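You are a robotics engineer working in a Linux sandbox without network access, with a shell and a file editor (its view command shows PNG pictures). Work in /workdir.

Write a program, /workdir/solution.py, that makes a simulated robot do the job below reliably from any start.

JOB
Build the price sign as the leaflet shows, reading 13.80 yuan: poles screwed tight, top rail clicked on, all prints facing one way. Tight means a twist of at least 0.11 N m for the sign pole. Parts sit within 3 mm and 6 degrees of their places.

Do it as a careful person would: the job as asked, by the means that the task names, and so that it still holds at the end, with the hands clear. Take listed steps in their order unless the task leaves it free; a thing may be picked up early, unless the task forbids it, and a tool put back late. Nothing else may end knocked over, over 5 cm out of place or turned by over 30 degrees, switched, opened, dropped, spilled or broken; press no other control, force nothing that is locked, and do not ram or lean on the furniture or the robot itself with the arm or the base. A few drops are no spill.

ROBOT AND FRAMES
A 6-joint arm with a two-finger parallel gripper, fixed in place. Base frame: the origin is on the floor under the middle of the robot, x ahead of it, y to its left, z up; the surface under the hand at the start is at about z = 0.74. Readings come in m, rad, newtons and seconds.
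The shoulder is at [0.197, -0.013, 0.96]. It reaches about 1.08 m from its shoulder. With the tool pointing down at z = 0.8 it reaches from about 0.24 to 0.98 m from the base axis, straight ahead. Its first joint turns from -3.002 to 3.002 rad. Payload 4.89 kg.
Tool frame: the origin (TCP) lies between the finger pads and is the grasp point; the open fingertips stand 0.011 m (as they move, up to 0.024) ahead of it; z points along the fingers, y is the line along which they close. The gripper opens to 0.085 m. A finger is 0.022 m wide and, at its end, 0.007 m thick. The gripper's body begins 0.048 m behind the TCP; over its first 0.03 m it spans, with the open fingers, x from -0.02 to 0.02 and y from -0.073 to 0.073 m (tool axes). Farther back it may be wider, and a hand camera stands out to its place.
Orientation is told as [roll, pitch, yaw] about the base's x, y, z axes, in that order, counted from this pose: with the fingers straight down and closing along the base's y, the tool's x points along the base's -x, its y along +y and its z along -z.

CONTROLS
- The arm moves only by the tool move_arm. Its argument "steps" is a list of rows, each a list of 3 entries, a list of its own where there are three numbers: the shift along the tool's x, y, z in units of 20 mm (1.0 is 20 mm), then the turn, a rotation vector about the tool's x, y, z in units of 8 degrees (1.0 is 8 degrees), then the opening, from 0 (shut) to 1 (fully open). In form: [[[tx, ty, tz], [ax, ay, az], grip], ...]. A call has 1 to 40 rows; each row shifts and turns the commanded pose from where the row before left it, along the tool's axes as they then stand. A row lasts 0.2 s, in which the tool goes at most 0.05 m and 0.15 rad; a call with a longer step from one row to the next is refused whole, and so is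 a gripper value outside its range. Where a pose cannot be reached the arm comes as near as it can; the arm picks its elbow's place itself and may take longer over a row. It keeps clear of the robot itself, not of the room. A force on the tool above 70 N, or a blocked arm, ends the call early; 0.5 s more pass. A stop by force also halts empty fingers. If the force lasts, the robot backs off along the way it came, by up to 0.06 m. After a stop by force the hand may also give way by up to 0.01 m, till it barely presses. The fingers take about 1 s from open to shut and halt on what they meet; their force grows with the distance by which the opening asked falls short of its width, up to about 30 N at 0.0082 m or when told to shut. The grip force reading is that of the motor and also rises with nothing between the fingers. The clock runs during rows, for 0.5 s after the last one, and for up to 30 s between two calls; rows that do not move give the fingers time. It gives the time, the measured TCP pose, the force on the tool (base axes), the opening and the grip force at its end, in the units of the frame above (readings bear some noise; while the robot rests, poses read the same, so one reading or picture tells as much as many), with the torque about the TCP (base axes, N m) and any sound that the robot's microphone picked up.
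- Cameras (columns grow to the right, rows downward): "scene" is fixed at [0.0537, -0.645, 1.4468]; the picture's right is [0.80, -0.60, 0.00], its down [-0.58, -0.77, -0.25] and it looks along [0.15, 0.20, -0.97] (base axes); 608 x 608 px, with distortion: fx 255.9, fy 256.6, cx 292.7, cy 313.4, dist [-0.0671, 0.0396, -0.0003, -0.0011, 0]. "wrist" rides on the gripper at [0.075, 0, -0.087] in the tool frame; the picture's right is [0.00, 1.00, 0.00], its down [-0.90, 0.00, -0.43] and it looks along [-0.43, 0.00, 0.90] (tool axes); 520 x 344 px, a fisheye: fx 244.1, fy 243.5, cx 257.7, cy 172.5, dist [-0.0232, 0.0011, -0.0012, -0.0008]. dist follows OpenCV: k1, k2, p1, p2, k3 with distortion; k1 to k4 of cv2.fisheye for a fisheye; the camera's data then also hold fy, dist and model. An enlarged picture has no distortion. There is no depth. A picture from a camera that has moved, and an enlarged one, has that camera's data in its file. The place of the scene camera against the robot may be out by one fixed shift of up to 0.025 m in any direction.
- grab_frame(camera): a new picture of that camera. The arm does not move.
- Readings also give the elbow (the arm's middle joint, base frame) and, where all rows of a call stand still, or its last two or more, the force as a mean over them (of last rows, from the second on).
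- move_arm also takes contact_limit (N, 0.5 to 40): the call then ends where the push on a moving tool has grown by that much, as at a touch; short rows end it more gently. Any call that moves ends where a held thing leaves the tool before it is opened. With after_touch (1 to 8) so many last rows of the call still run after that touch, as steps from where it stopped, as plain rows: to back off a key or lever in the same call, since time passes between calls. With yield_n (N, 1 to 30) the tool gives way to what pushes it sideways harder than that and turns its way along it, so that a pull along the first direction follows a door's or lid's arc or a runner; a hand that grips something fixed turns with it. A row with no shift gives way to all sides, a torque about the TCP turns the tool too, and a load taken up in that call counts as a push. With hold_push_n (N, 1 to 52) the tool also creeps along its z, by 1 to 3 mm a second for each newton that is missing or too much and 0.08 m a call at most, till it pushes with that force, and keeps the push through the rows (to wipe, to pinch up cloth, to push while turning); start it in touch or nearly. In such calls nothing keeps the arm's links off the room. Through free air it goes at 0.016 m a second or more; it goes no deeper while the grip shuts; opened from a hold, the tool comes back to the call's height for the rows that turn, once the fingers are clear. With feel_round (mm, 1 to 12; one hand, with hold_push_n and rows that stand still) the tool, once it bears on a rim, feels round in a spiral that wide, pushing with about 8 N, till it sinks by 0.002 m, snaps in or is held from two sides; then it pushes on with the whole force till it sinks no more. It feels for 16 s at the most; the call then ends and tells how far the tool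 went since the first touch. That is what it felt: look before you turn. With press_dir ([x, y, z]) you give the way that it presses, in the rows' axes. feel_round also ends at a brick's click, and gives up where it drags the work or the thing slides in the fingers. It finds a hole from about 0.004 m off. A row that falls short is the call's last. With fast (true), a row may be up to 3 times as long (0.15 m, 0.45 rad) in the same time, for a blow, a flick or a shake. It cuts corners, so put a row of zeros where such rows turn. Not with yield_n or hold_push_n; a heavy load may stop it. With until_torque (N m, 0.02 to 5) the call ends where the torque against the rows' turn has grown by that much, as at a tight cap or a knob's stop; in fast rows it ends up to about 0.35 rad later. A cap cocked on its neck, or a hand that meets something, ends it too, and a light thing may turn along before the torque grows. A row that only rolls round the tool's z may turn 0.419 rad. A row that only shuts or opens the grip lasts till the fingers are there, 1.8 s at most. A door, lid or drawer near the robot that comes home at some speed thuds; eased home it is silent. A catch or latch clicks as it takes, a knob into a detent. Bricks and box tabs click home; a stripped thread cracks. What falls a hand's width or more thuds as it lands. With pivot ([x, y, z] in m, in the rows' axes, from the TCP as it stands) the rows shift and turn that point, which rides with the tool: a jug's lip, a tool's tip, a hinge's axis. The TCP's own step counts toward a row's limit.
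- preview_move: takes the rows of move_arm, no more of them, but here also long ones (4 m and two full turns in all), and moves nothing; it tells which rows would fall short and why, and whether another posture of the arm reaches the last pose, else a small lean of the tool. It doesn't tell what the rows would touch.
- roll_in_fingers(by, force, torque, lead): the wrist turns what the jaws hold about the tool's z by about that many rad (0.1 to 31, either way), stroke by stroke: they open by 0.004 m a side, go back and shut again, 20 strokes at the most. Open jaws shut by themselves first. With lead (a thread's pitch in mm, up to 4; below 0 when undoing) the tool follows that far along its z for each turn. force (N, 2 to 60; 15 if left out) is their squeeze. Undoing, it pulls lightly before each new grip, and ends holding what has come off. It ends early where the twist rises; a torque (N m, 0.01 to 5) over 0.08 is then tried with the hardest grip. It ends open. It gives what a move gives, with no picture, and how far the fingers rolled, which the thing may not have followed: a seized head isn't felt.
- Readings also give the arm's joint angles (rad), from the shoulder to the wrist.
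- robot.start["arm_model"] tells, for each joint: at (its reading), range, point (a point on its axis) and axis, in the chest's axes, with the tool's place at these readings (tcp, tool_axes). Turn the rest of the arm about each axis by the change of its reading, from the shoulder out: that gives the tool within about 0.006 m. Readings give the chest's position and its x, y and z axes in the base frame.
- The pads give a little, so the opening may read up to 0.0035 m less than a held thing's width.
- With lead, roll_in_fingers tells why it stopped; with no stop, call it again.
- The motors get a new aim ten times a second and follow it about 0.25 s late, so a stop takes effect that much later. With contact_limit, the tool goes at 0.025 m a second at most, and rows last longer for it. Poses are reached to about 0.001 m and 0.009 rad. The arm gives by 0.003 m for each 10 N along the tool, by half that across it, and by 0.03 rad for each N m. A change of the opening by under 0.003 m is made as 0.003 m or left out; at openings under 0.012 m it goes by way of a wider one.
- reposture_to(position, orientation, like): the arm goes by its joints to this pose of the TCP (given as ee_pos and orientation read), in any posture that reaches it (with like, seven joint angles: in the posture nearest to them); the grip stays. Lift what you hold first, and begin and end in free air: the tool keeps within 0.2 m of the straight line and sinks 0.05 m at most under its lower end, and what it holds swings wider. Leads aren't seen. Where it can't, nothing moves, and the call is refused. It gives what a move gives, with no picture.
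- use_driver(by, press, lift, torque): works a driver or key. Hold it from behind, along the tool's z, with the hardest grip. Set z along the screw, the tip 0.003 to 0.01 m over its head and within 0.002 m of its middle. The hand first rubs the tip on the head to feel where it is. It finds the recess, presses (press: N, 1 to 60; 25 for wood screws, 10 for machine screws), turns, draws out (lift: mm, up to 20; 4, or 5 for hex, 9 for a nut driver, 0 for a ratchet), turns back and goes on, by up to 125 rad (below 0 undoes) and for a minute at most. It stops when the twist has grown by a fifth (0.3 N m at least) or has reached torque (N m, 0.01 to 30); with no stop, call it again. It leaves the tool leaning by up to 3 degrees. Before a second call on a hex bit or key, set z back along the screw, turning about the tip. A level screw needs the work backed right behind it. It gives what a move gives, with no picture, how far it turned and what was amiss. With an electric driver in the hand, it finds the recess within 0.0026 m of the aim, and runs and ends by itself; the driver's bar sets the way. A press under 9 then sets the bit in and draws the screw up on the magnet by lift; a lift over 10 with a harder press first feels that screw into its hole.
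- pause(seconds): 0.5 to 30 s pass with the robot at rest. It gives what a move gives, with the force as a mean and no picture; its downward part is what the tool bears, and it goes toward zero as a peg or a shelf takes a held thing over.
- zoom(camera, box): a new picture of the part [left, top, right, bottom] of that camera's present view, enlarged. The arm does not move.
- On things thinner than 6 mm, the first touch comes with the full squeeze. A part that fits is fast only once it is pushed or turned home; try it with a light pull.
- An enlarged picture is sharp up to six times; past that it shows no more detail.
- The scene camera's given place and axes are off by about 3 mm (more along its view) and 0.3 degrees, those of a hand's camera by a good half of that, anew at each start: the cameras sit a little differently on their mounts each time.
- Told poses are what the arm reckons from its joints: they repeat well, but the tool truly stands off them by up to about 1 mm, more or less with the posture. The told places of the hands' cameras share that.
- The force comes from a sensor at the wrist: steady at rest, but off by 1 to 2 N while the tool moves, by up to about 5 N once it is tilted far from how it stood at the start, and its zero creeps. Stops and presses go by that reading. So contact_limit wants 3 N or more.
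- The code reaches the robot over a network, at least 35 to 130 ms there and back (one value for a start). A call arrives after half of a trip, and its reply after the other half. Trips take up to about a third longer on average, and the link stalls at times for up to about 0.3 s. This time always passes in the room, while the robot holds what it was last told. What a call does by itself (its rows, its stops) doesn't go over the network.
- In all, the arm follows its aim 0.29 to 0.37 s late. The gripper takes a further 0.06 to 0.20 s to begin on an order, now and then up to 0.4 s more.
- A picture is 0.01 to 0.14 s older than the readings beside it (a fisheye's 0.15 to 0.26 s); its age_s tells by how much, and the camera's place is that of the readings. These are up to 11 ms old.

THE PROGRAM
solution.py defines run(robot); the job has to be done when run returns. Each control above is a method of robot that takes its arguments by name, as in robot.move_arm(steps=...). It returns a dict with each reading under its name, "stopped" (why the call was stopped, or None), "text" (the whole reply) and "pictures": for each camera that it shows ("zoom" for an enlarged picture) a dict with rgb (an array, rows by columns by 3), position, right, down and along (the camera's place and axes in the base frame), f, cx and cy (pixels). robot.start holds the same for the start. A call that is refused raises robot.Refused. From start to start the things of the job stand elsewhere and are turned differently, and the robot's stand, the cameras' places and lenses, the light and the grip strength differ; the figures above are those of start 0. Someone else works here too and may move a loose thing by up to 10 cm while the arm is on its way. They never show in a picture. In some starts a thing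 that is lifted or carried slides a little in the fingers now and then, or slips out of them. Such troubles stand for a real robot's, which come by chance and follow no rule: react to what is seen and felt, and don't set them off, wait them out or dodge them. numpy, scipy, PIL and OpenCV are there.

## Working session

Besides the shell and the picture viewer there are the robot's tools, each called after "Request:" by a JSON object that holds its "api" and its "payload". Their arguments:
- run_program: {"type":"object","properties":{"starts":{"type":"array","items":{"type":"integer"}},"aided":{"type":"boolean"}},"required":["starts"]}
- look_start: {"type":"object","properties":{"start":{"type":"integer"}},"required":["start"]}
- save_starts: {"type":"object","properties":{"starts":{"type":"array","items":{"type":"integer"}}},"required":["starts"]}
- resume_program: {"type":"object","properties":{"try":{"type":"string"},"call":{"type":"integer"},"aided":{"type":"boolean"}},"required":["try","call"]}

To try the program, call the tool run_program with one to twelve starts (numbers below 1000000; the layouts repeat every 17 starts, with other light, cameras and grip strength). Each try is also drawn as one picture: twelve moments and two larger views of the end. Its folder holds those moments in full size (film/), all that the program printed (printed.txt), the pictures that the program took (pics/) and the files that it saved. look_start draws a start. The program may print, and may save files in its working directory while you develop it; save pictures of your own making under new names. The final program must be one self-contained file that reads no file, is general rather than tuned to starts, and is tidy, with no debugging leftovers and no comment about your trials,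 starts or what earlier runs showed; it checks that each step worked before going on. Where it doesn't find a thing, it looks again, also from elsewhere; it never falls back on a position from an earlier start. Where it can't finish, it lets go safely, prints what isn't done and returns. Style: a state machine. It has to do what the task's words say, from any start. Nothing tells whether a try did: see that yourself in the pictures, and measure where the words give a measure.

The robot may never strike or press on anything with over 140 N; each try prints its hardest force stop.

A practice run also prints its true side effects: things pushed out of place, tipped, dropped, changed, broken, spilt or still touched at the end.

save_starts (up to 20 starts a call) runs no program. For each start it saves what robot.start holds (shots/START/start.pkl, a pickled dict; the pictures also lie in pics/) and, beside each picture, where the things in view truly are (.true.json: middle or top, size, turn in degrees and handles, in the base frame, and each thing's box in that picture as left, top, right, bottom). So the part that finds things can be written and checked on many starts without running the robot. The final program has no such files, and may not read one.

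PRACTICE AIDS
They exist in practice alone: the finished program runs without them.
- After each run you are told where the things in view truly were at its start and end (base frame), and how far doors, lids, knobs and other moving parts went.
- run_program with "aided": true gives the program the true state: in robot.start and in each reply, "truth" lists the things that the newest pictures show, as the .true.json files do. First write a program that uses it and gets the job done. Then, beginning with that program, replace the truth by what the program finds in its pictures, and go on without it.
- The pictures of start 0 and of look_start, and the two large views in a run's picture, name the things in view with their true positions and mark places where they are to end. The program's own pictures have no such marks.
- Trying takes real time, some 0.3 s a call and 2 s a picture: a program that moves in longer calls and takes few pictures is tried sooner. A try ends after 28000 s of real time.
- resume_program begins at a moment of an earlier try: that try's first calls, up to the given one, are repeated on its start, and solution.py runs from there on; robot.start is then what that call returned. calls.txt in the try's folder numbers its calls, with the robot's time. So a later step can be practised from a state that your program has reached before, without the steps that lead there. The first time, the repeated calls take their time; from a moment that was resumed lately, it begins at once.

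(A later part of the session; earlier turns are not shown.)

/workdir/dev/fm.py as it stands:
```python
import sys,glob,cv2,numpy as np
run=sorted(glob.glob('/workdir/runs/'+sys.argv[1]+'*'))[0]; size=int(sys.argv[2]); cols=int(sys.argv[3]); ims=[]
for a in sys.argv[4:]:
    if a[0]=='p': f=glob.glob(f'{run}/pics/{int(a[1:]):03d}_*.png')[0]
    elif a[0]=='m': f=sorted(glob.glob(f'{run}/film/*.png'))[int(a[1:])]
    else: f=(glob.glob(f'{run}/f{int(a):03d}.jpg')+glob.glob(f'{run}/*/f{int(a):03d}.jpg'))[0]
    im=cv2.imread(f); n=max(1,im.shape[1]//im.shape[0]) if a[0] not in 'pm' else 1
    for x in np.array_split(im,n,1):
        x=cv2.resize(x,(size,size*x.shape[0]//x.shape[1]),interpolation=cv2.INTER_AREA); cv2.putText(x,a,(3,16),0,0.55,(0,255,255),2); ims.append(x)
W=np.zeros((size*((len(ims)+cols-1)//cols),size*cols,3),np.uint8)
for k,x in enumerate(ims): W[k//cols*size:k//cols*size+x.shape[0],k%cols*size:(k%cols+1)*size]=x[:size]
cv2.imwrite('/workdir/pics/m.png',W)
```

Request:
{"api": "run_program", "payload": {"starts": [19,21,22,23,24,26,27,28,29,30,31,32], "aided": true}}

```text
start 19: the program ran to its end; ended at 1170 s after 590 calls; force stops 0; side effects: none; picture: runs/032_start19/film.png
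truly, at the start (base frame, m): sign base middle [0.465, 0.454, 0.752], turned -9.0 degrees; price frame middle [0.839, 0.735, 0.782], turned -144.0 degrees; yuan tile middle [0.337, 0.601, 0.781], turned -1.0 degrees; number one tile middle [0.258, 0.683, 0.781], turned -1.0 degrees; number three tile middle [0.175, 0.605, 0.781], turned -1.0 degrees; number eight tile middle [0.204, 0.685, 0.781], turned -1.0 degrees; number zero tile middle [0.283, 0.603, 0.781], turned -1.0 degrees; name card middle [0.74, 0.525, 0.782], turned 0.0 degrees; orange starburst middle [0.87, 0.488, 0.795], turned 0.0 degrees; sign pole middle [0.731, 0.409, 0.751], turned -32.0 degrees; sign pole middle [0.674, 0.728, 0.751], turned -114.0 degrees; top rail middle [0.558, 0.63, 0.751], turned 4.0 degrees; number seven tile middle [0.229, 0.604, 0.781], turned -1.0 degrees; tile holder middle [0.257, 0.644, 0.754], turned -1.0 degrees; number five tile middle [0.312, 0.682, 0.781], turned -1.0 degrees
truly, at the end (base frame, m): sign base middle [0.465, 0.453, 0.752], turned -9.0 degrees; price frame middle [0.465, 0.453, 0.864], turned -9.0 degrees; yuan tile middle [0.378, 0.466, 0.867], turned -9.0 degrees; number one tile middle [0.419, 0.46, 0.867], turned -9.0 degrees; number three tile middle [0.46, 0.454, 0.867], turned -9.0 degrees; number eight tile middle [0.51, 0.446, 0.867], turned -9.0 degrees; number zero tile middle [0.551, 0.439, 0.867], turned -9.0 degrees; name card middle [0.443, 0.457, 0.939], turned -9.0 degrees; orange starburst middle [0.555, 0.439, 0.952], turned -9.0 degrees; sign pole middle [0.395, 0.464, 0.794], turned 37.0 degrees; sign pole middle [0.534, 0.443, 0.794], turned -6.0 degrees; top rail middle [0.465, 0.453, 0.913], turned -9.0 degrees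; number five tile middle [0.312, 0.682, 0.781], turned -1.0 degrees; leaflet middle [0.387, 0.88, 0.873], turned 3.0 degrees; number seven tile middle [0.229, 0.604, 0.781], turned -1.0 degrees; tile holder middle [0.257, 0.644, 0.754], turned -1.0 degrees
The sign is built.

start 21: the program ran to its end; ended at 1785 s after 958 calls; force stops 0; side effects: none; picture: runs/032_start21/film.png
truly, at the start (base frame, m): sign base middle [0.511, 0.467, 0.752], turned -58.0 degrees; price frame middle [0.795, 0.711, 0.782], turned -6.0 degrees; yuan tile middle [0.321, 0.453, 0.781], turned 6.0 degrees; number one tile middle [0.232, 0.524, 0.781], turned 6.0 degrees; number three tile middle [0.159, 0.436, 0.781], turned 6.0 degrees; number eight tile middle [0.178, 0.518, 0.781], turned 6.0 degrees; number zero tile middle [0.267, 0.447, 0.781], turned 6.0 degrees; name card middle [0.724, 0.472, 0.782], turned 11.0 degrees; orange starburst middle [0.859, 0.461, 0.795], turned 11.0 degrees; sign pole middle [0.537, 0.711, 0.751], turned 41.0 degrees; sign pole middle [0.56, 0.632, 0.751], turned 9.0 degrees; top rail middle [0.814, 0.597, 0.751], turned 170.0 degrees; number five tile middle [0.285, 0.529, 0.781], turned 6.0 degrees; number seven tile middle [0.213, 0.441, 0.781], turned 6.0 degrees; card holder middle [0.768, 0.455, 0.756], turned 11.0 degrees; tile holder middle [0.236, 0.484, 0.754], turned 6.0 degrees
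truly, at the end (base frame, m): sign base middle [0.511, 0.467, 0.752], turned -58.0 degrees; price frame middle [0.511, 0.467, 0.864], turned -58.0 degrees; yuan tile middle [0.465, 0.541, 0.867], turned -58.0 degrees; number one tile middle [0.486, 0.506, 0.867], turned -58.0 degrees; number three tile middle [0.508, 0.471, 0.867], turned -58.0 degrees; number eight tile middle [0.534, 0.427, 0.867], turned -58.0 degrees; number zero tile middle [0.556, 0.392, 0.867], turned 122.0 degrees; name card middle [0.499, 0.486, 0.939], turned -58.0 degrees; orange starburst middle [0.559, 0.389, 0.952], turned -58.0 degrees; sign pole middle [0.548, 0.407, 0.794], turned -132.0 degrees; sign pole middle [0.474, 0.526, 0.794], turned -53.0 degrees; top rail middle [0.511, 0.467, 0.913], turned -58.0 degrees; number five tile middle [0.285, 0.529, 0.781], turned 6.0 degrees; number seven tile middle [0.213, 0.441, 0.781], turned 6.0 degrees; tile holder middle [0.236, 0.484, 0.754], turned 6.0 degrees
TAKE: the part slipped out of the fingers
PLACE: the part slipped out of the fingers
PLACE: the top rail does not go into its place
PLACE: the top rail does not go into its place
PLACE: the top rail does not go into its place
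PLACE: the top rail does not go into its place
PLACE: the top rail does not go into its place
PLACE: the top rail does not go into its place
The sign is built.

start 22: the program ran to its end; ended at 1329 s after 665 calls; force stops 0; side effects: none; picture: runs/032_start22/film.png
truly, at the start (base frame, m): sign base middle [0.436, 0.599, 0.752], turned -96.0 degrees; price frame middle [0.653, 0.77, 0.782], turned -18.0 degrees; yuan tile middle [0.247, 0.698, 0.781], turned 6.0 degrees; number one tile middle [0.158, 0.769, 0.781], turned 6.0 degrees; number three tile middle [0.086, 0.681, 0.781], turned 6.0 degrees; number eight tile middle [0.105, 0.763, 0.781], turned 6.0 degrees; number zero tile middle [0.194, 0.692, 0.781], turned 6.0 degrees; name card middle [0.628, 0.619, 0.782], turned 9.0 degrees; orange starburst middle [0.762, 0.602, 0.795], turned 9.0 degrees; sign pole middle [0.301, 0.544, 0.751], turned 31.0 degrees; sign pole middle [0.699, 0.508, 0.751], turned 51.0 degrees; top rail middle [0.638, 0.481, 0.751], turned 174.0 degrees
truly, at the end (base frame, m): sign base middle [0.437, 0.599, 0.752], turned -95.0 degrees; price frame middle [0.261, 0.646, 0.803], turned -96.0 degrees; yuan tile middle [0.27, 0.73, 0.82], turned -96.0 degrees; number one tile middle [0.266, 0.69, 0.813], turned -96.0 degrees; number three tile middle [0.261, 0.65, 0.806], turned -96.0 degrees; number eight tile middle [0.256, 0.6, 0.798], turned -96.0 degrees; number zero tile middle [0.251, 0.559, 0.791], turned -96.0 degrees; name card middle [0.628, 0.619, 0.782], turned 9.0 degrees; orange starburst middle [0.762, 0.602, 0.795], turned 9.0 degrees; sign pole middle [0.443, 0.669, 0.794], turned -132.0 degrees; sign pole middle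 [0.431, 0.529, 0.794], turned -81.0 degrees; top rail middle [0.638, 0.481, 0.751], turned 174.0 degrees; number seven tile middle [0.14, 0.687, 0.781], turned 6.0 degrees; tile holder middle [0.162, 0.73, 0.754], turned 6.0 degrees; number five tile middle [0.212, 0.775, 0.781], turned 6.0 degrees
CHECK: the tile does not sit in its place
PLACE: the tile is not in the fingers as it should be
PLAN: no grip was found that brings the tile to its place
PLAN: no grip was found that brings the tile to its place
PLAN: no grip was found that brings the tile to its place
PLAN: no grip was found that brings the tile to its place
PLAN: no grip was found that brings the tile to its place
PLAN: no grip was found that brings the tile to its place
PLAN: no grip was found that brings the tile to its place
Not done: put in the 0 tile; click on the top rail; put in the name card; put in the starburst.

start 23: the program ran to its end; ended at 1921 s after 1104 calls; force stops 0; side effects: none; picture: runs/032_start23/film.png
truly, at the start (base frame, m): sign base middle [0.369, 0.682, 0.752], turned 115.0 degrees; price frame middle [0.657, 0.81, 0.782], turned 98.0 degrees; yuan tile middle [0.206, 0.677, 0.781], turned 12.0 degrees; number one tile middle [0.11, 0.738, 0.781], turned 12.0 degrees; number three tile middle [0.047, 0.643, 0.781], turned 12.0 degrees; number eight tile middle [0.057, 0.727, 0.781], turned 12.0 degrees; number zero tile middle [0.153, 0.666, 0.781], turned 12.0 degrees; name card middle [0.668, 0.571, 0.782], turned -1.0 degrees; orange starburst middle [0.798, 0.531, 0.795], turned -1.0 degrees; sign pole middle [0.554, 0.772, 0.751], turned -11.0 degrees; sign pole middle [0.542, 0.427, 0.751], turned -31.0 degrees; top rail middle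 [0.659, 0.649, 0.751], turned 179.0 degrees; number seven tile middle [0.1, 0.654, 0.781], turned 12.0 degrees
truly, at the end (base frame, m): sign base middle [0.369, 0.681, 0.752], turned 114.0 degrees; price frame middle [0.369, 0.681, 0.864], turned -65.0 degrees; yuan tile middle [0.333, 0.76, 0.867], turned -65.0 degrees; number one tile middle [0.349, 0.723, 0.867], turned -65.0 degrees; number three tile middle [0.367, 0.685, 0.867], turned -65.0 degrees; number eight tile middle [0.388, 0.639, 0.867], turned -65.0 degrees; number zero tile middle [0.405, 0.602, 0.867], turned -65.0 degrees; name card middle [0.363, 0.694, 0.945], turned -65.0 degrees; orange starburst middle [0.798, 0.531, 0.795], turned -1.0 degrees; sign pole middle [0.398, 0.618, 0.794], turned -73.0 degrees; sign pole middle [0.34, 0.745, 0.794], turned -117.0 degrees; top rail middle [0.369, 0.681, 0.913], turned -65.0 degrees; number seven tile middle [0.1, 0.655, 0.781], turned 12.0 degrees; tile holder middle [0.118, 0.7, 0.754], turned 12.0 degrees; number five tile middle [0.163, 0.75, 0.781], turned 12.0 degrees
PLACE: the name card does not go into its place
CHECK: the name card does not sit in its place
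RECOVER: the top rail was not found
RECOVER: the top rail was not found
RECOVER: the top rail was not found
RECOVER: the top rail was not found
RECOVER: the top rail was not found
RECOVER: the top rail was not found
RECOVER: the top rail was not found
Not done: put in the name card; put in the starburst.

start 24: the program ran to its end; ended at 709 s after 243 calls; force stops 0; side effects: none; picture: runs/032_start24/film.png
truly, at the start (base frame, m): sign base middle [0.509, 0.584, 0.752], turned 16.0 degrees; price frame middle [0.77, 0.62, 0.782], turned -2.0 degrees; yuan tile middle [0.256, 0.44, 0.781], turned -7.0 degrees; number one tile middle [0.185, 0.529, 0.781], turned -7.0 degrees; number three tile middle [0.095, 0.459, 0.781], turned -7.0 degrees; number eight tile middle [0.132, 0.535, 0.781], turned -7.0 degrees; number zero tile middle [0.203, 0.446, 0.781], turned -7.0 degrees; name card middle [0.747, 0.545, 0.782], turned -11.0 degrees; orange starburst middle [0.868, 0.484, 0.795], turned -11.0 degrees; sign pole middle [0.408, 0.347, 0.751], turned 76.0 degrees; top rail middle [0.866, 0.384, 0.751], turned 179.0 degrees; number five tile middle [0.239, 0.523, 0.781], turned -7.0 degrees; number seven tile middle [0.149, 0.453, 0.781], turned -7.0 degrees; tile holder middle [0.181, 0.489, 0.754], turned -7.0 degrees
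truly, at the end (base frame, m): sign base middle [0.509, 0.584, 0.752], turned 16.0 degrees; price frame middle [0.77, 0.62, 0.782], turned -2.0 degrees; yuan tile middle [0.256, 0.44, 0.781], turned -7.0 degrees; number one tile middle [0.185, 0.529, 0.781], turned -7.0 degrees; number three tile middle [0.095, 0.459, 0.781], turned -7.0 degrees; number eight tile middle [0.132, 0.535, 0.781], turned -7.0 degrees; number zero tile middle [0.203, 0.446, 0.781], turned -7.0 degrees; name card middle [0.747, 0.545, 0.782], turned -11.0 degrees; orange starburst middle [0.868, 0.484, 0.795], turned -11.0 degrees; sign pole middle [0.576, 0.603, 0.794], turned -138.0 degrees; sign pole middle [0.835, 0.665, 0.751], turned -15.0 degrees; top rail middle [0.866, 0.384, 0.751], turned 179.0 degrees; number five tile middle [0.239, 0.523, 0.781], turned -7.0 degrees; number seven tile middle [0.149, 0.453, 0.781], turned -7.0 degrees; tile holder middle [0.181, 0.489, 0.754], turned -7.0 degrees
PLAN: no grip was found that brings the pole to its place
PLAN: no grip was found that brings the pole to its place
PLAN: no grip was found that brings the pole to its place
PLAN: no grip was found that brings the pole to its place
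PLAN: no grip was found that brings the pole to its place
PLAN: no grip was found that brings the pole to its place
PLAN: no grip was found that brings the pole to its place
PLAN: no grip was found that brings the pole to its place
PLAN: no grip was found that brings the pole to its place
Not done: screw on the second pole; set the frame on the poles; put in the yuan tile; put in the 1 tile; put in the 3 tile; put in the 8 tile; put in the 0 tile; click on the top rail; put in the name card; put in the starburst.

start 26: the program ran to its end; ended at 1277 s after 640 calls; force stops 0; side effects: none; picture: runs/032_start26/film.png
truly, at the start (base frame, m): sign base middle [0.588, 0.139, 0.752], turned -126.0 degrees; price frame middle [0.845, -0.136, 0.782], turned -103.0 degrees; yuan tile middle [0.684, 0.37, 0.781], turned -84.0 degrees; number one tile middle [0.755, 0.459, 0.781], turned -84.0 degrees; number three tile middle [0.667, 0.531, 0.781], turned -84.0 degrees; number eight tile middle [0.749, 0.513, 0.781], turned -84.0 degrees; number zero tile middle [0.678, 0.424, 0.781], turned -84.0 degrees; name card middle [0.568, -0.1, 0.782], turned -84.0 degrees; orange starburst middle [0.545, -0.233, 0.795], turned -84.0 degrees; sign pole middle [0.887, -0.171, 0.751], turned 123.0 degrees; sign pole middle [0.766, 0.035, 0.751], turned 130.0 degrees; top rail middle [0.722, -0.214, 0.751], turned 80.0 degrees; card holder middle [0.547, -0.142, 0.756], turned -84.0 degrees
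truly, at the end (base frame, m): sign base middle [0.588, 0.139, 0.752], turned -125.0 degrees; price frame middle [0.589, 0.139, 0.864], turned -125.0 degrees; yuan tile middle [0.639, 0.21, 0.867], turned -125.0 degrees; number one tile middle [0.615, 0.176, 0.867], turned -125.0 degrees; number three tile middle [0.592, 0.143, 0.867], turned -125.0 degrees; number eight tile middle [0.562, 0.102, 0.867], turned -126.0 degrees; number zero tile middle [0.539, 0.068, 0.867], turned -125.0 degrees; name card middle [0.602, 0.157, 0.939], turned -125.0 degrees; orange starburst middle [0.536, 0.064, 0.952], turned -125.0 degrees; sign pole middle [0.548, 0.082, 0.794], turned -14.0 degrees; sign pole middle [0.629, 0.196, 0.794], turned -170.0 degrees; top rail middle [0.589, 0.139, 0.913], turned -125.0 degrees; card holder middle [0.547, -0.142, 0.756], turned -84.0 degrees
FIND: no tile reads Y
PLACE: the top rail does not go into its place
The sign is built.

start 27: the program ran to its end; ended at 553 s after 196 calls; force stops 0; side effects: none; picture: runs/032_start27/film.png
truly, at the start (base frame, m): sign base middle [0.363, 0.652, 0.752], turned -84.0 degrees; price frame middle [0.689, 0.709, 0.782], turned 1.0 degrees; yuan tile middle [0.152, 0.554, 0.781], turned -5.0 degrees; number one tile middle [0.078, 0.641, 0.781], turned -5.0 degrees; number three tile middle [-0.01, 0.568, 0.781], turned -5.0 degrees; number eight tile middle [0.024, 0.645, 0.781], turned -5.0 degrees; number zero tile middle [0.098, 0.559, 0.781], turned -5.0 degrees; name card middle [0.672, 0.548, 0.782], turned 0.0 degrees; orange starburst middle [0.802, 0.51, 0.795], turned 0.0 degrees; sign pole middle [0.764, 0.593, 0.751], turned 95.0 degrees;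 sign pole middle [0.795, 0.446, 0.754], turned -40.0 degrees; top rail middle [0.693, 0.641, 0.755], turned -2.0 degrees; number seven tile middle [0.044, 0.563, 0.781], turned -5.0 degrees; tile holder middle [0.075, 0.601, 0.754], turned -5.0 degrees; number five tile middle [0.132, 0.636, 0.781], turned -5.0 degrees
truly, at the end (base frame, m): sign base middle [0.363, 0.652, 0.752], turned -84.0 degrees; price frame middle [0.689, 0.709, 0.782], turned 1.0 degrees; yuan tile middle [0.152, 0.554, 0.781], turned -5.0 degrees; number one tile middle [0.078, 0.641, 0.781], turned -5.0 degrees; number three tile middle [-0.01, 0.568, 0.781], turned -5.0 degrees; number eight tile middle [0.024, 0.645, 0.781], turned -5.0 degrees; number zero tile middle [0.098, 0.559, 0.781], turned -5.0 degrees; name card middle [0.672, 0.548, 0.782], turned 0.0 degrees; orange starburst middle [0.802, 0.51, 0.795], turned 0.0 degrees; sign pole middle [0.764, 0.593, 0.751], turned 95.0 degrees; sign pole middle [0.795, 0.446, 0.754], turned -40.0 degrees; top rail middle [0.693, 0.641, 0.755], turned -2.0 degrees; card holder middle [0.712, 0.523, 0.756], turned 0.0 degrees
PLAN: no grip was found that brings the pole to its place
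PLAN: no grip was found that brings the pole to its place
PLAN: no grip was found that brings the pole to its place
PLAN: no grip was found that brings the pole to its place
PLAN: no grip was found that brings the pole to its place
PLAN: no grip was found that brings the pole to its place
PLAN: no grip was found that brings the pole to its place
PLAN: no grip was found that brings the pole to its place
PLAN: no grip was found that brings the pole to its place
Not done: screw on the first pole; screw on the second pole; set the frame on the poles; put in the yuan tile; put in the 1 tile; put in the 3 tile; put in the 8 tile; put in the 0 tile; click on the top rail; put in the name card; put in the starburst.

start 28: the program ran to its end; ended at 1428 s after 796 calls; force stops 0; side effects: none; picture: runs/032_start28/film.png
truly, at the start (base frame, m): sign base middle [0.431, 0.58, 0.752], turned 159.0 degrees; price frame middle [0.741, 0.726, 0.782], turned 30.0 degrees; yuan tile middle [0.221, 0.447, 0.781], turned -1.0 degrees; number one tile middle [0.141, 0.528, 0.781], turned -1.0 degrees; number three tile middle [0.059, 0.449, 0.781], turned -1.0 degrees; number eight tile middle [0.087, 0.529, 0.781], turned -1.0 degrees; number zero tile middle [0.167, 0.448, 0.781], turned -1.0 degrees; name card middle [0.665, 0.469, 0.782], turned 5.0 degrees; orange starburst middle [0.798, 0.443, 0.795], turned 5.0 degrees; sign pole middle [0.886, 0.407, 0.751], turned 83.0 degrees; sign pole middle [0.413, 0.444, 0.751], turned 33.0 degrees; top rail middle [0.704, 0.582, 0.751], turned -11.0 degrees; card holder middle [0.707, 0.448, 0.756], turned 5.0 degrees
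truly, at the end (base frame, m): sign base middle [0.431, 0.58, 0.752], turned 159.0 degrees; price frame middle [0.431, 0.58, 0.864], turned -21.0 degrees; name card middle [0.412, 0.589, 0.939], turned -21.0 degrees; orange starburst middle [0.518, 0.547, 0.952], turned -21.0 degrees; sign pole middle [0.366, 0.605, 0.794], turned -102.0 degrees; top rail middle [0.431, 0.58, 0.913], turned -21.0 degrees; number five tile middle [0.195, 0.528, 0.781], turned -1.0 degrees; number seven tile middle [0.113, 0.449, 0.781], turned -1.0 degrees; tile holder middle [0.14, 0.489, 0.754], turned -1.0 degrees
PLACE: the top rail does not go into its place
PLACE: the top rail does not go into its place
PLACE: the top rail does not go into its place
PLACE: the part slipped out of the fingers
TAKE: the top rail is no longer where it was
The sign is built.

start 29: the program ran to its end; ended at 1174 s after 611 calls; force stops 0; side effects: none; picture: runs/032_start29/film.png
truly, at the start (base frame, m): sign base middle [0.329, 0.468, 0.752], turned -15.0 degrees; price frame middle [0.801, 0.75, 0.782], turned 159.0 degrees; yuan tile middle [0.266, 0.69, 0.781], turned 9.0 degrees; number one tile middle [0.173, 0.756, 0.781], turned 9.0 degrees; number three tile middle [0.106, 0.664, 0.781], turned 9.0 degrees; number eight tile middle [0.12, 0.747, 0.781], turned 9.0 degrees; number zero tile middle [0.212, 0.681, 0.781], turned 9.0 degrees; name card middle [0.665, 0.521, 0.782], turned 3.0 degrees; orange starburst middle [0.796, 0.491, 0.795], turned 3.0 degrees; sign pole middle [0.501, 0.495, 0.751], turned 141.0 degrees; sign pole middle [0.812, 0.617, 0.751], turned 179.0 degrees; top rail middle [0.615, 0.622, 0.755], turned -20.0 degrees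; number seven tile middle [0.159, 0.672, 0.781], turned 9.0 degrees; card holder middle [0.706, 0.498, 0.756], turned 3.0 degrees
truly, at the end (base frame, m): sign base middle [0.328, 0.468, 0.752], turned -15.0 degrees; price frame middle [0.329, 0.468, 0.864], turned -15.0 degrees; number one tile middle [0.284, 0.48, 0.867], turned -15.0 degrees; number three tile middle [0.324, 0.469, 0.867], turned -15.0 degrees; number eight tile middle [0.373, 0.455, 0.867], turned -15.0 degrees; number zero tile middle [0.413, 0.444, 0.867], turned -15.0 degrees; name card middle [0.658, 0.575, 0.742], turned 3.0 degrees; orange starburst middle [0.796, 0.491, 0.795], turned 3.0 degrees; sign pole middle [0.396, 0.449, 0.794], turned -143.0 degrees; top rail middle [0.329, 0.468, 0.913], turned -15.0 degrees; number five tile middle [0.226, 0.764, 0.781], turned 9.0 degrees; leaflet middle [0.45, 0.94, 0.873], turned -1.0 degrees; number seven tile middle [0.159, 0.672, 0.781], turned 9.0 degrees; tile holder middle [0.179, 0.717, 0.754], turned 9.0 degrees
PLACE: the part slipped out of the fingers
PLAN: no grip was found that brings the name card to its place
PLAN: no grip was found that brings the name card to its place
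PLAN: no grip was found that brings the name card to its place
PLAN: no grip was found that brings the name card to its place
PLAN: no grip was found that brings the name card to its place
PLAN: no grip was found that brings the name card to its place
PLAN: no grip was found that brings the name card to its place
PLAN: no grip was found that brings the name card to its place
Not done: put in the name card; put in the starburst.

start 30: the program ran to its end; ended at 1065 s after 516 calls; force stops 0; side effects: none; picture: runs/032_start30/film.png
truly, at the start (base frame, m): sign base middle [0.38, 0.655, 0.752], turned -34.0 degrees; price frame middle [0.647, 0.713, 0.782], turned -170.0 degrees; yuan tile middle [0.18, 0.616, 0.781], turned 3.0 degrees; number one tile middle [0.095, 0.692, 0.781], turned 3.0 degrees; number three tile middle [0.018, 0.608, 0.781], turned 3.0 degrees; number eight tile middle [0.041, 0.689, 0.781], turned 3.0 degrees; number zero tile middle [0.126, 0.613, 0.781], turned 3.0 degrees; name card middle [0.666, 0.511, 0.782], turned -8.0 degrees; orange starburst middle [0.79, 0.456, 0.795], turned -8.0 degrees; sign pole middle [0.828, 0.508, 0.763], turned 105.0 degrees; sign pole middle [0.486, 0.407, 0.751], turned -41.0 degrees; top rail middle [0.704, 0.589, 0.755], turned -3.0 degrees; number seven tile middle [0.072, 0.611, 0.781], turned 3.0 degrees; number five tile middle [0.149, 0.695, 0.781], turned 3.0 degrees; tile holder middle [0.097, 0.652, 0.754], turned 3.0 degrees
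truly, at the end (base frame, m): sign base middle [0.38, 0.654, 0.752], turned -34.0 degrees; price frame middle [0.38, 0.655, 0.864], turned -34.0 degrees; yuan tile middle [0.307, 0.704, 0.867], turned -34.0 degrees; number one tile middle [0.342, 0.681, 0.867], turned -34.0 degrees; number three tile middle [0.376, 0.657, 0.867], turned -34.0 degrees; number eight tile middle [0.418, 0.628, 0.867], turned -34.0 degrees; number zero tile middle [0.451, 0.605, 0.867], turned -34.0 degrees; name card middle [0.362, 0.667, 0.939], turned -35.0 degrees; orange starburst middle [0.455, 0.603, 0.952], turned -34.0 degrees; sign pole middle [0.438, 0.615, 0.794], turned -65.0 degrees; sign pole middle [0.322, 0.694, 0.794], turned -121.0 degrees; top rail middle [0.38, 0.655, 0.913], turned -34.0 degrees; number five tile middle [0.149, 0.695, 0.781], turned 3.0 degrees
CHECK: the top rail does not sit in its place
The sign is built.

start 31: the program ran to its end; ended at 1070 s after 552 calls; force stops 0; side effects: none; picture: runs/032_start31/film.png
truly, at the start (base frame, m): sign base middle [0.375, 0.58, 0.752], turned 83.0 degrees; price frame middle [0.604, 0.792, 0.782], turned -174.0 degrees; yuan tile middle [0.138, 0.549, 0.781], turned -17.0 degrees; number one tile middle [0.085, 0.649, 0.781], turned -17.0 degrees; number three tile middle [-0.016, 0.597, 0.781], turned -17.0 degrees; number eight tile middle [0.033, 0.665, 0.781], turned -17.0 degrees; number zero tile middle [0.087, 0.565, 0.781], turned -17.0 degrees; name card middle [0.662, 0.556, 0.782], turned 17.0 degrees; orange starburst middle [0.797, 0.558, 0.795], turned 17.0 degrees; sign pole middle [0.353, 0.723, 0.754], turned 101.0 degrees; sign pole middle [0.492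, 0.516, 0.751], turned 63.0 degrees; top rail middle [0.639, 0.699, 0.751], turned -163.0 degrees
truly, at the end (base frame, m): sign base middle [0.374, 0.58, 0.752], turned 83.0 degrees; price frame middle [0.374, 0.581, 0.864], turned -97.0 degrees; yuan tile middle [0.385, 0.667, 0.867], turned -97.0 degrees; number one tile middle [0.379, 0.626, 0.867], turned -97.0 degrees; number three tile middle [0.374, 0.586, 0.867], turned -97.0 degrees; number eight tile middle [0.369, 0.535, 0.867], turned -97.0 degrees; number zero tile middle [0.363, 0.494, 0.867], turned -97.0 degrees; name card middle [0.377, 0.603, 0.939], turned -97.0 degrees; orange starburst middle [0.363, 0.49, 0.952], turned -96.0 degrees; sign pole middle [0.383, 0.65, 0.794], turned -99.0 degrees; sign pole middle [0.366, 0.511, 0.794], turned -139.0 degrees; top rail middle [0.374, 0.581, 0.913], turned -97.0 degrees; number seven tile middle [0.035, 0.581, 0.781], turned -17.0 degrees; tile holder middle [0.073, 0.611, 0.754], turned -17.0 degrees; number five tile middle [0.136, 0.633, 0.781], turned -17.0 degrees
The sign is built.

start 32: the program ran to its end; ended at 1537 s after 773 calls; force stops 0; side effects: none; picture: runs/032_start32/film.png
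truly, at the start (base frame, m): sign base middle [0.493, 0.586, 0.752], turned 77.0 degrees; price frame middle [0.777, 0.772, 0.782], turned 100.0 degrees; yuan tile middle [0.272, 0.654, 0.781], turned 32.0 degrees; number one tile middle [0.161, 0.679, 0.781], turned 32.0 degrees; number three tile middle [0.134, 0.569, 0.781], turned 32.0 degrees; number eight tile middle [0.115, 0.651, 0.781], turned 32.0 degrees; number zero tile middle [0.226, 0.625, 0.781], turned 32.0 degrees; name card middle [0.733, 0.54, 0.782], turned 3.0 degrees; orange starburst middle [0.865, 0.511, 0.795], turned 3.0 degrees; sign pole middle [0.624, 0.572, 0.751], turned 97.0 degrees; sign pole middle [0.628, 0.732, 0.751], turned 34.0 degrees; top rail middle [0.61, 0.392, 0.751], turned 166.0 degrees; number seven tile middle [0.18, 0.597, 0.781], turned 32.0 degrees; tile holder middle [0.182, 0.646, 0.754], turned 32.0 degrees; number five tile middle [0.207, 0.708, 0.781], turned 32.0 degrees
truly, at the end (base frame, m): sign base middle [0.493, 0.587, 0.752], turned 76.0 degrees; price frame middle [0.321, 0.586, 0.782], turned -104.0 degrees; yuan tile middle [0.341, 0.67, 0.785], turned -104.0 degrees; number one tile middle [0.331, 0.63, 0.785], turned -104.0 degrees; number three tile middle [0.322, 0.591, 0.785], turned -104.0 degrees; number eight tile middle [0.31, 0.541, 0.785], turned -104.0 degrees; number zero tile middle [0.3, 0.501, 0.785], turned -104.0 degrees; name card middle [0.733, 0.54, 0.782], turned 3.0 degrees; orange starburst middle [0.865, 0.511, 0.795], turned 3.0 degrees; sign pole middle [0.509, 0.655, 0.794], turned -131.0 degrees; sign pole middle [0.476, 0.519, 0.794], turned -137.0 degrees; top rail middle [0.61, 0.392, 0.751], turned 166.0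 degrees; number five tile middle [0.207, 0.708, 0.781], turned 32.0 degrees; number seven tile middle [0.18, 0.597, 0.781], turned 32.0 degrees; tile holder middle [0.182, 0.646, 0.754], turned 32.0 degrees
PLACE: the pole is not in the fingers as it should be
CHECK: the tile does not sit in its place
PLACE: the tile is not in the fingers as it should be
PLAN: no grip was found that brings the tile to its place
PLAN: no grip was found that brings the tile to its place
PLAN: no grip was found that brings the tile to its place
PLAN: no grip was found that brings the tile to its place
PLAN: no grip was found that brings the tile to its place
PLAN: no grip was found that brings the tile to its place
PLAN: no grip was found that brings the tile to its place
Not done: put in the 0 tile; click on the top rail; put in the name card; put in the starburst.
```

```bash
cd /workdir; dev/tr 032_start22 12 12 200 | head -44; echo; dev/tr 032_start32 7 3 200 | head -50
```

```text
     height 38.8 off [ 1.1 -0.4]
  [394] mv{5, hold_push_n: 8, feel_round: 3} t: 879.6; [0.4283, 0.5114, 0.9101]; F[0.3, 0.5, 2.1]; gap 0.0079; the tool went since the first touch: [-0.0004, -0.0014, -0.0376]; stopped in row 5: it sa
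  [395] mv{5, hold_push_n: 2} t: 881.4; [0.4283, 0.5114, 0.9101]; F[0.2, 0.4, 0.7]; gap 0.0079
     height 1.4 off [ 1.8 -0.7]
  [396] mv{5, contact_limit: 4} t: 882.5; [0.4283, 0.5114, 0.9101]; F[-0.1, 0.2, 1.1]; gap 0.0079; stopped in row 3: the force on the tool changed by as much as was asked;cp now lies on the rows line,
     height 1.4 off [ 1.8 -0.7]
     height 1.4 off [ 1.8 -0.7]
== check call 398 t 886 real 1120
      fit 68 settle FRAME OK 0.77 294 [ 0.6  0.1 -0.2] [ 0.  -0.1 -0.3]
      fit 69 settle TILE OK 0.92 81 [0.8 7.  0.4] [ 6.9 -0.8 -0.6]
      read None 
     error tile 3.6 0.2 6.9°
CHECK: the tile does not sit in its place
== recover call 406 t 895 real 1129
      fit 70 settle STAND OK 0.98 170 [ 0.1  1.7 -1.1] [-0.3  0.   0.1]
      fit 71 settle FRAME OK 0.94 320 [-0.  -2.8  0.3] [ 0.  -0.1  0. ]
== find call 414 t 905 real 1140
      fit 72 settle FRAME OK 0.79 308 [-0.2  1.   0.1] [ 0.3  0.1 -0.1]
      fit 73 settle TILE OK 0.91 80 [-0.   0.4  0.1] [ 0.3 -0.  -0. ]
      read None 
     error tile 3.8 0.3 7.2°
     error tile 3.8 0.3 7.2°
== plan call 422 t 917 real 1153
     plan tile rough=False w=8 open=[26, 26] goal=True carrier=frame z=[ 0.  0. -1.] p=[ 0.   0.  67.5]
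== take call 422 t 917 real 1154
      fit 74 approach TILE OK 0.97 31 [-0.3 -0.4  0. ] [ 0.1 -0.1  0.5]
  [429] mv{6, contact_limit: 7} t: 927.1; [0.4269, 0.5134, 0.9043]; F[-1.1, -1.0, 0.2]; gap 0.0259
== place call 431 t 931 real 1174
      fit 75 inspect TILE BAD 0.19 13 [0.4 0.4 0.3] [-0.  -0.3  0.1]
PLACE: the tile is not in the fingers as it should be
== recover call 436 t 935 real 1184
      fit 76 inspect TILE BAD 0.25 16 [5.1 0.4 4.2] [ 0.  -7.4  0.2]
  [440] mv{16, contact_limit: 5} t: 942.2; [0.2504, 0.5557, 0.8364]; F[-0.3, -1.1, -0.8]; gap 0.0088; stopped in row 3: the force on the tool changed by as much as was asked;cp now lies on the rows li
     guesses tile [258 674 823] [259 674 822] [263 699 824]
     guesses tile [261 674 821] [264 696 825]
      fit 77 settle TILE BAD 0.31 68 [ 0.2 -2.3  3.5] [ 0.2  0.4 -3.9]
     guesses tile [262 674 822] [261 700 827]
      fit 78 settle TILE BAD 0.44 86 [0.9 1.1 2.7] [-1.1 -0.7 -8.5]
     guesses tile [262 676 823] [264 686 823] [265 700 828] [266 678 825] [269 699 826]
      fit 79 settle TILE BAD 0.42 84 [-3.3  3.   1.7] [ 1.2  3.9 -5.3]
     guesses tile [267 703 830] [266 703 825]
     guesses tile [262 676 822] [265 700 826] [264 699 816]
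--
     guesses frame 

== plan call 65 t 99 real 223
     plan pole rough=False w=22 open=[40, 40] goal=True carrier=base z=[-0.8  0.  -0.6] p=[15.6  0.  57.6]
== take call 65 t 99 real 230
      fit 10 approach POLE OK 0.88 100 [-0.2  1.2  0.4] [ 0.3 -0.1 -0. ]
  [72] mv{7, contact_limit: 7} t: 113.5; [0.6085, 0.5714, 0.7663]; F[1.2, -0.6, 1.2]; gap 0.0391
== place call 74 t 117 real 245
      fit 11 inspect POLE BAD 0.36 24 [ 1.3 -0.2 -2.1] [-0.1 -2.6  0. ]
PLACE: the pole is not in the fingers as it should be
== recover call 79 t 128 real 262
      fit 12 inspect POLE BAD 0.30 21 [-2.6  0.  -2. ] [-0.  -6.8 -0. ]
  [83] mv{20, contact_limit: 5} t: 138.4; [0.2989, 0.5002, 0.7634]; F[1.1, -0.5, 4.2]; gap 0.0215; stopped in row 20: the force on the tool changed by as much as was asked;cp now lies on the rows line
--
     height 5.6 off [-0.6  0.1]
     height 5.6 off [-0.6  0.1]
== check call 498 t 1053 real 1380
      fit 79 settle FRAME OK 0.75 386 [ 1.2  0.1 -0.8] [-0.1 -0.1 -0.2]
      fit 80 settle TILE OK 0.79 69 [2.1 5.4 0. ] [ 5.  -1.2 -0.9]
      read None 
     error tile 3.2 0.1 5.3°
CHECK: the tile does not sit in its place
== recover call 506 t 1064 real 1393
      fit 81 settle STAND OK 0.96 289 [0.6 0.6 0.9] [-0.1  0.2  0.1]
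     guesses frame [493 586 864] [493 587 864]
--
== plan call 522 t 1092 real 1424
     plan tile rough=False w=8 open=[26, 26] goal=True carrier=frame z=[ 0.  0. -1.] p=[ 0.   0.  70.5]
== take call 522 t 1092 real 1425
      fit 85 approach TILE OK 0.94 31 [-0.1  0.1 -0. ] [-0.1  0.   0.8]
  [529] mv{6, contact_limit: 7} t: 1101.3; [0.4718, 0.5032, 0.9076]; F[1.0, -0.7, 0.8]; gap 0.0261
== place call 531 t 1105 real 1443
      fit 86 inspect TILE BAD 0.72 13 [6.4 0.3 2.5] [ 0.  -2.3  0.1]
PLACE: the tile is not in the fingers as it should be
== recover call 536 t 1110 real 1455
      fit 87 inspect TILE BAD 0.88 7 [-16.4  -0.1   0. ] [-0.  13.4 -0. ]
  [540] mv{16, contact_limit: 5} t: 1116.5; [0.2996, 0.5006, 0.8265]; F[0.6, 0.6, 0.8]; gap 0.0087; stopped in row 5: the force on the tool changed by as much as was asked;cp now lies on the rows line
--
      fit 97 settle FRAME BAD 0.00 0 [-0.1 -0.  -0. ] [-0.  0. -0.]
     guesses frame [319 584 779] [320 584 781]
      fit 98 settle FRAME OK 0.83 379 [-1.   0.9  2.2] [-0.  -0.   0.3]
== find call 666 t 1304 real 1671
      fit 99 settle TILE OK 0.71 91 [ 0. -0. -0.] [-0.3 -0.3  0.6]
      read None 
== plan call 674 t 1316 real 1682
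PLAN: no grip was found that brings the tile to its place
== recover call 674 t 1316 real 1690
     guesses frame [320 586 781] [320 584 779]
      fit 100 settle FRAME OK 0.64 331 [-0.2 -0.5 -0.6] [ 0.  -0.1  0. ]
== find call 682 t 1333 real 1708
      fit 101 settle TILE OK 0.77 83 [-0.3  0.3  0.2] [0.1 0.1 0.2]
      read None 
```

```bash
cd /workdir; python3 dev/fm.py 032_start22 380 4 68 69 73 74 75; cp pics/m.png pics/m1.png; python3 dev/fm.py 032_start32 380 4 79 80 10 11 12 86; python3 -c "
import cv2,numpy as np
cv2.imwrite('/workdir/pics/m.png',np.vstack([cv2.imread('/workdir/pics/m1.png'),cv2.imread('/workdir/pics/m.png')]))"
```

```text
(no output)
```

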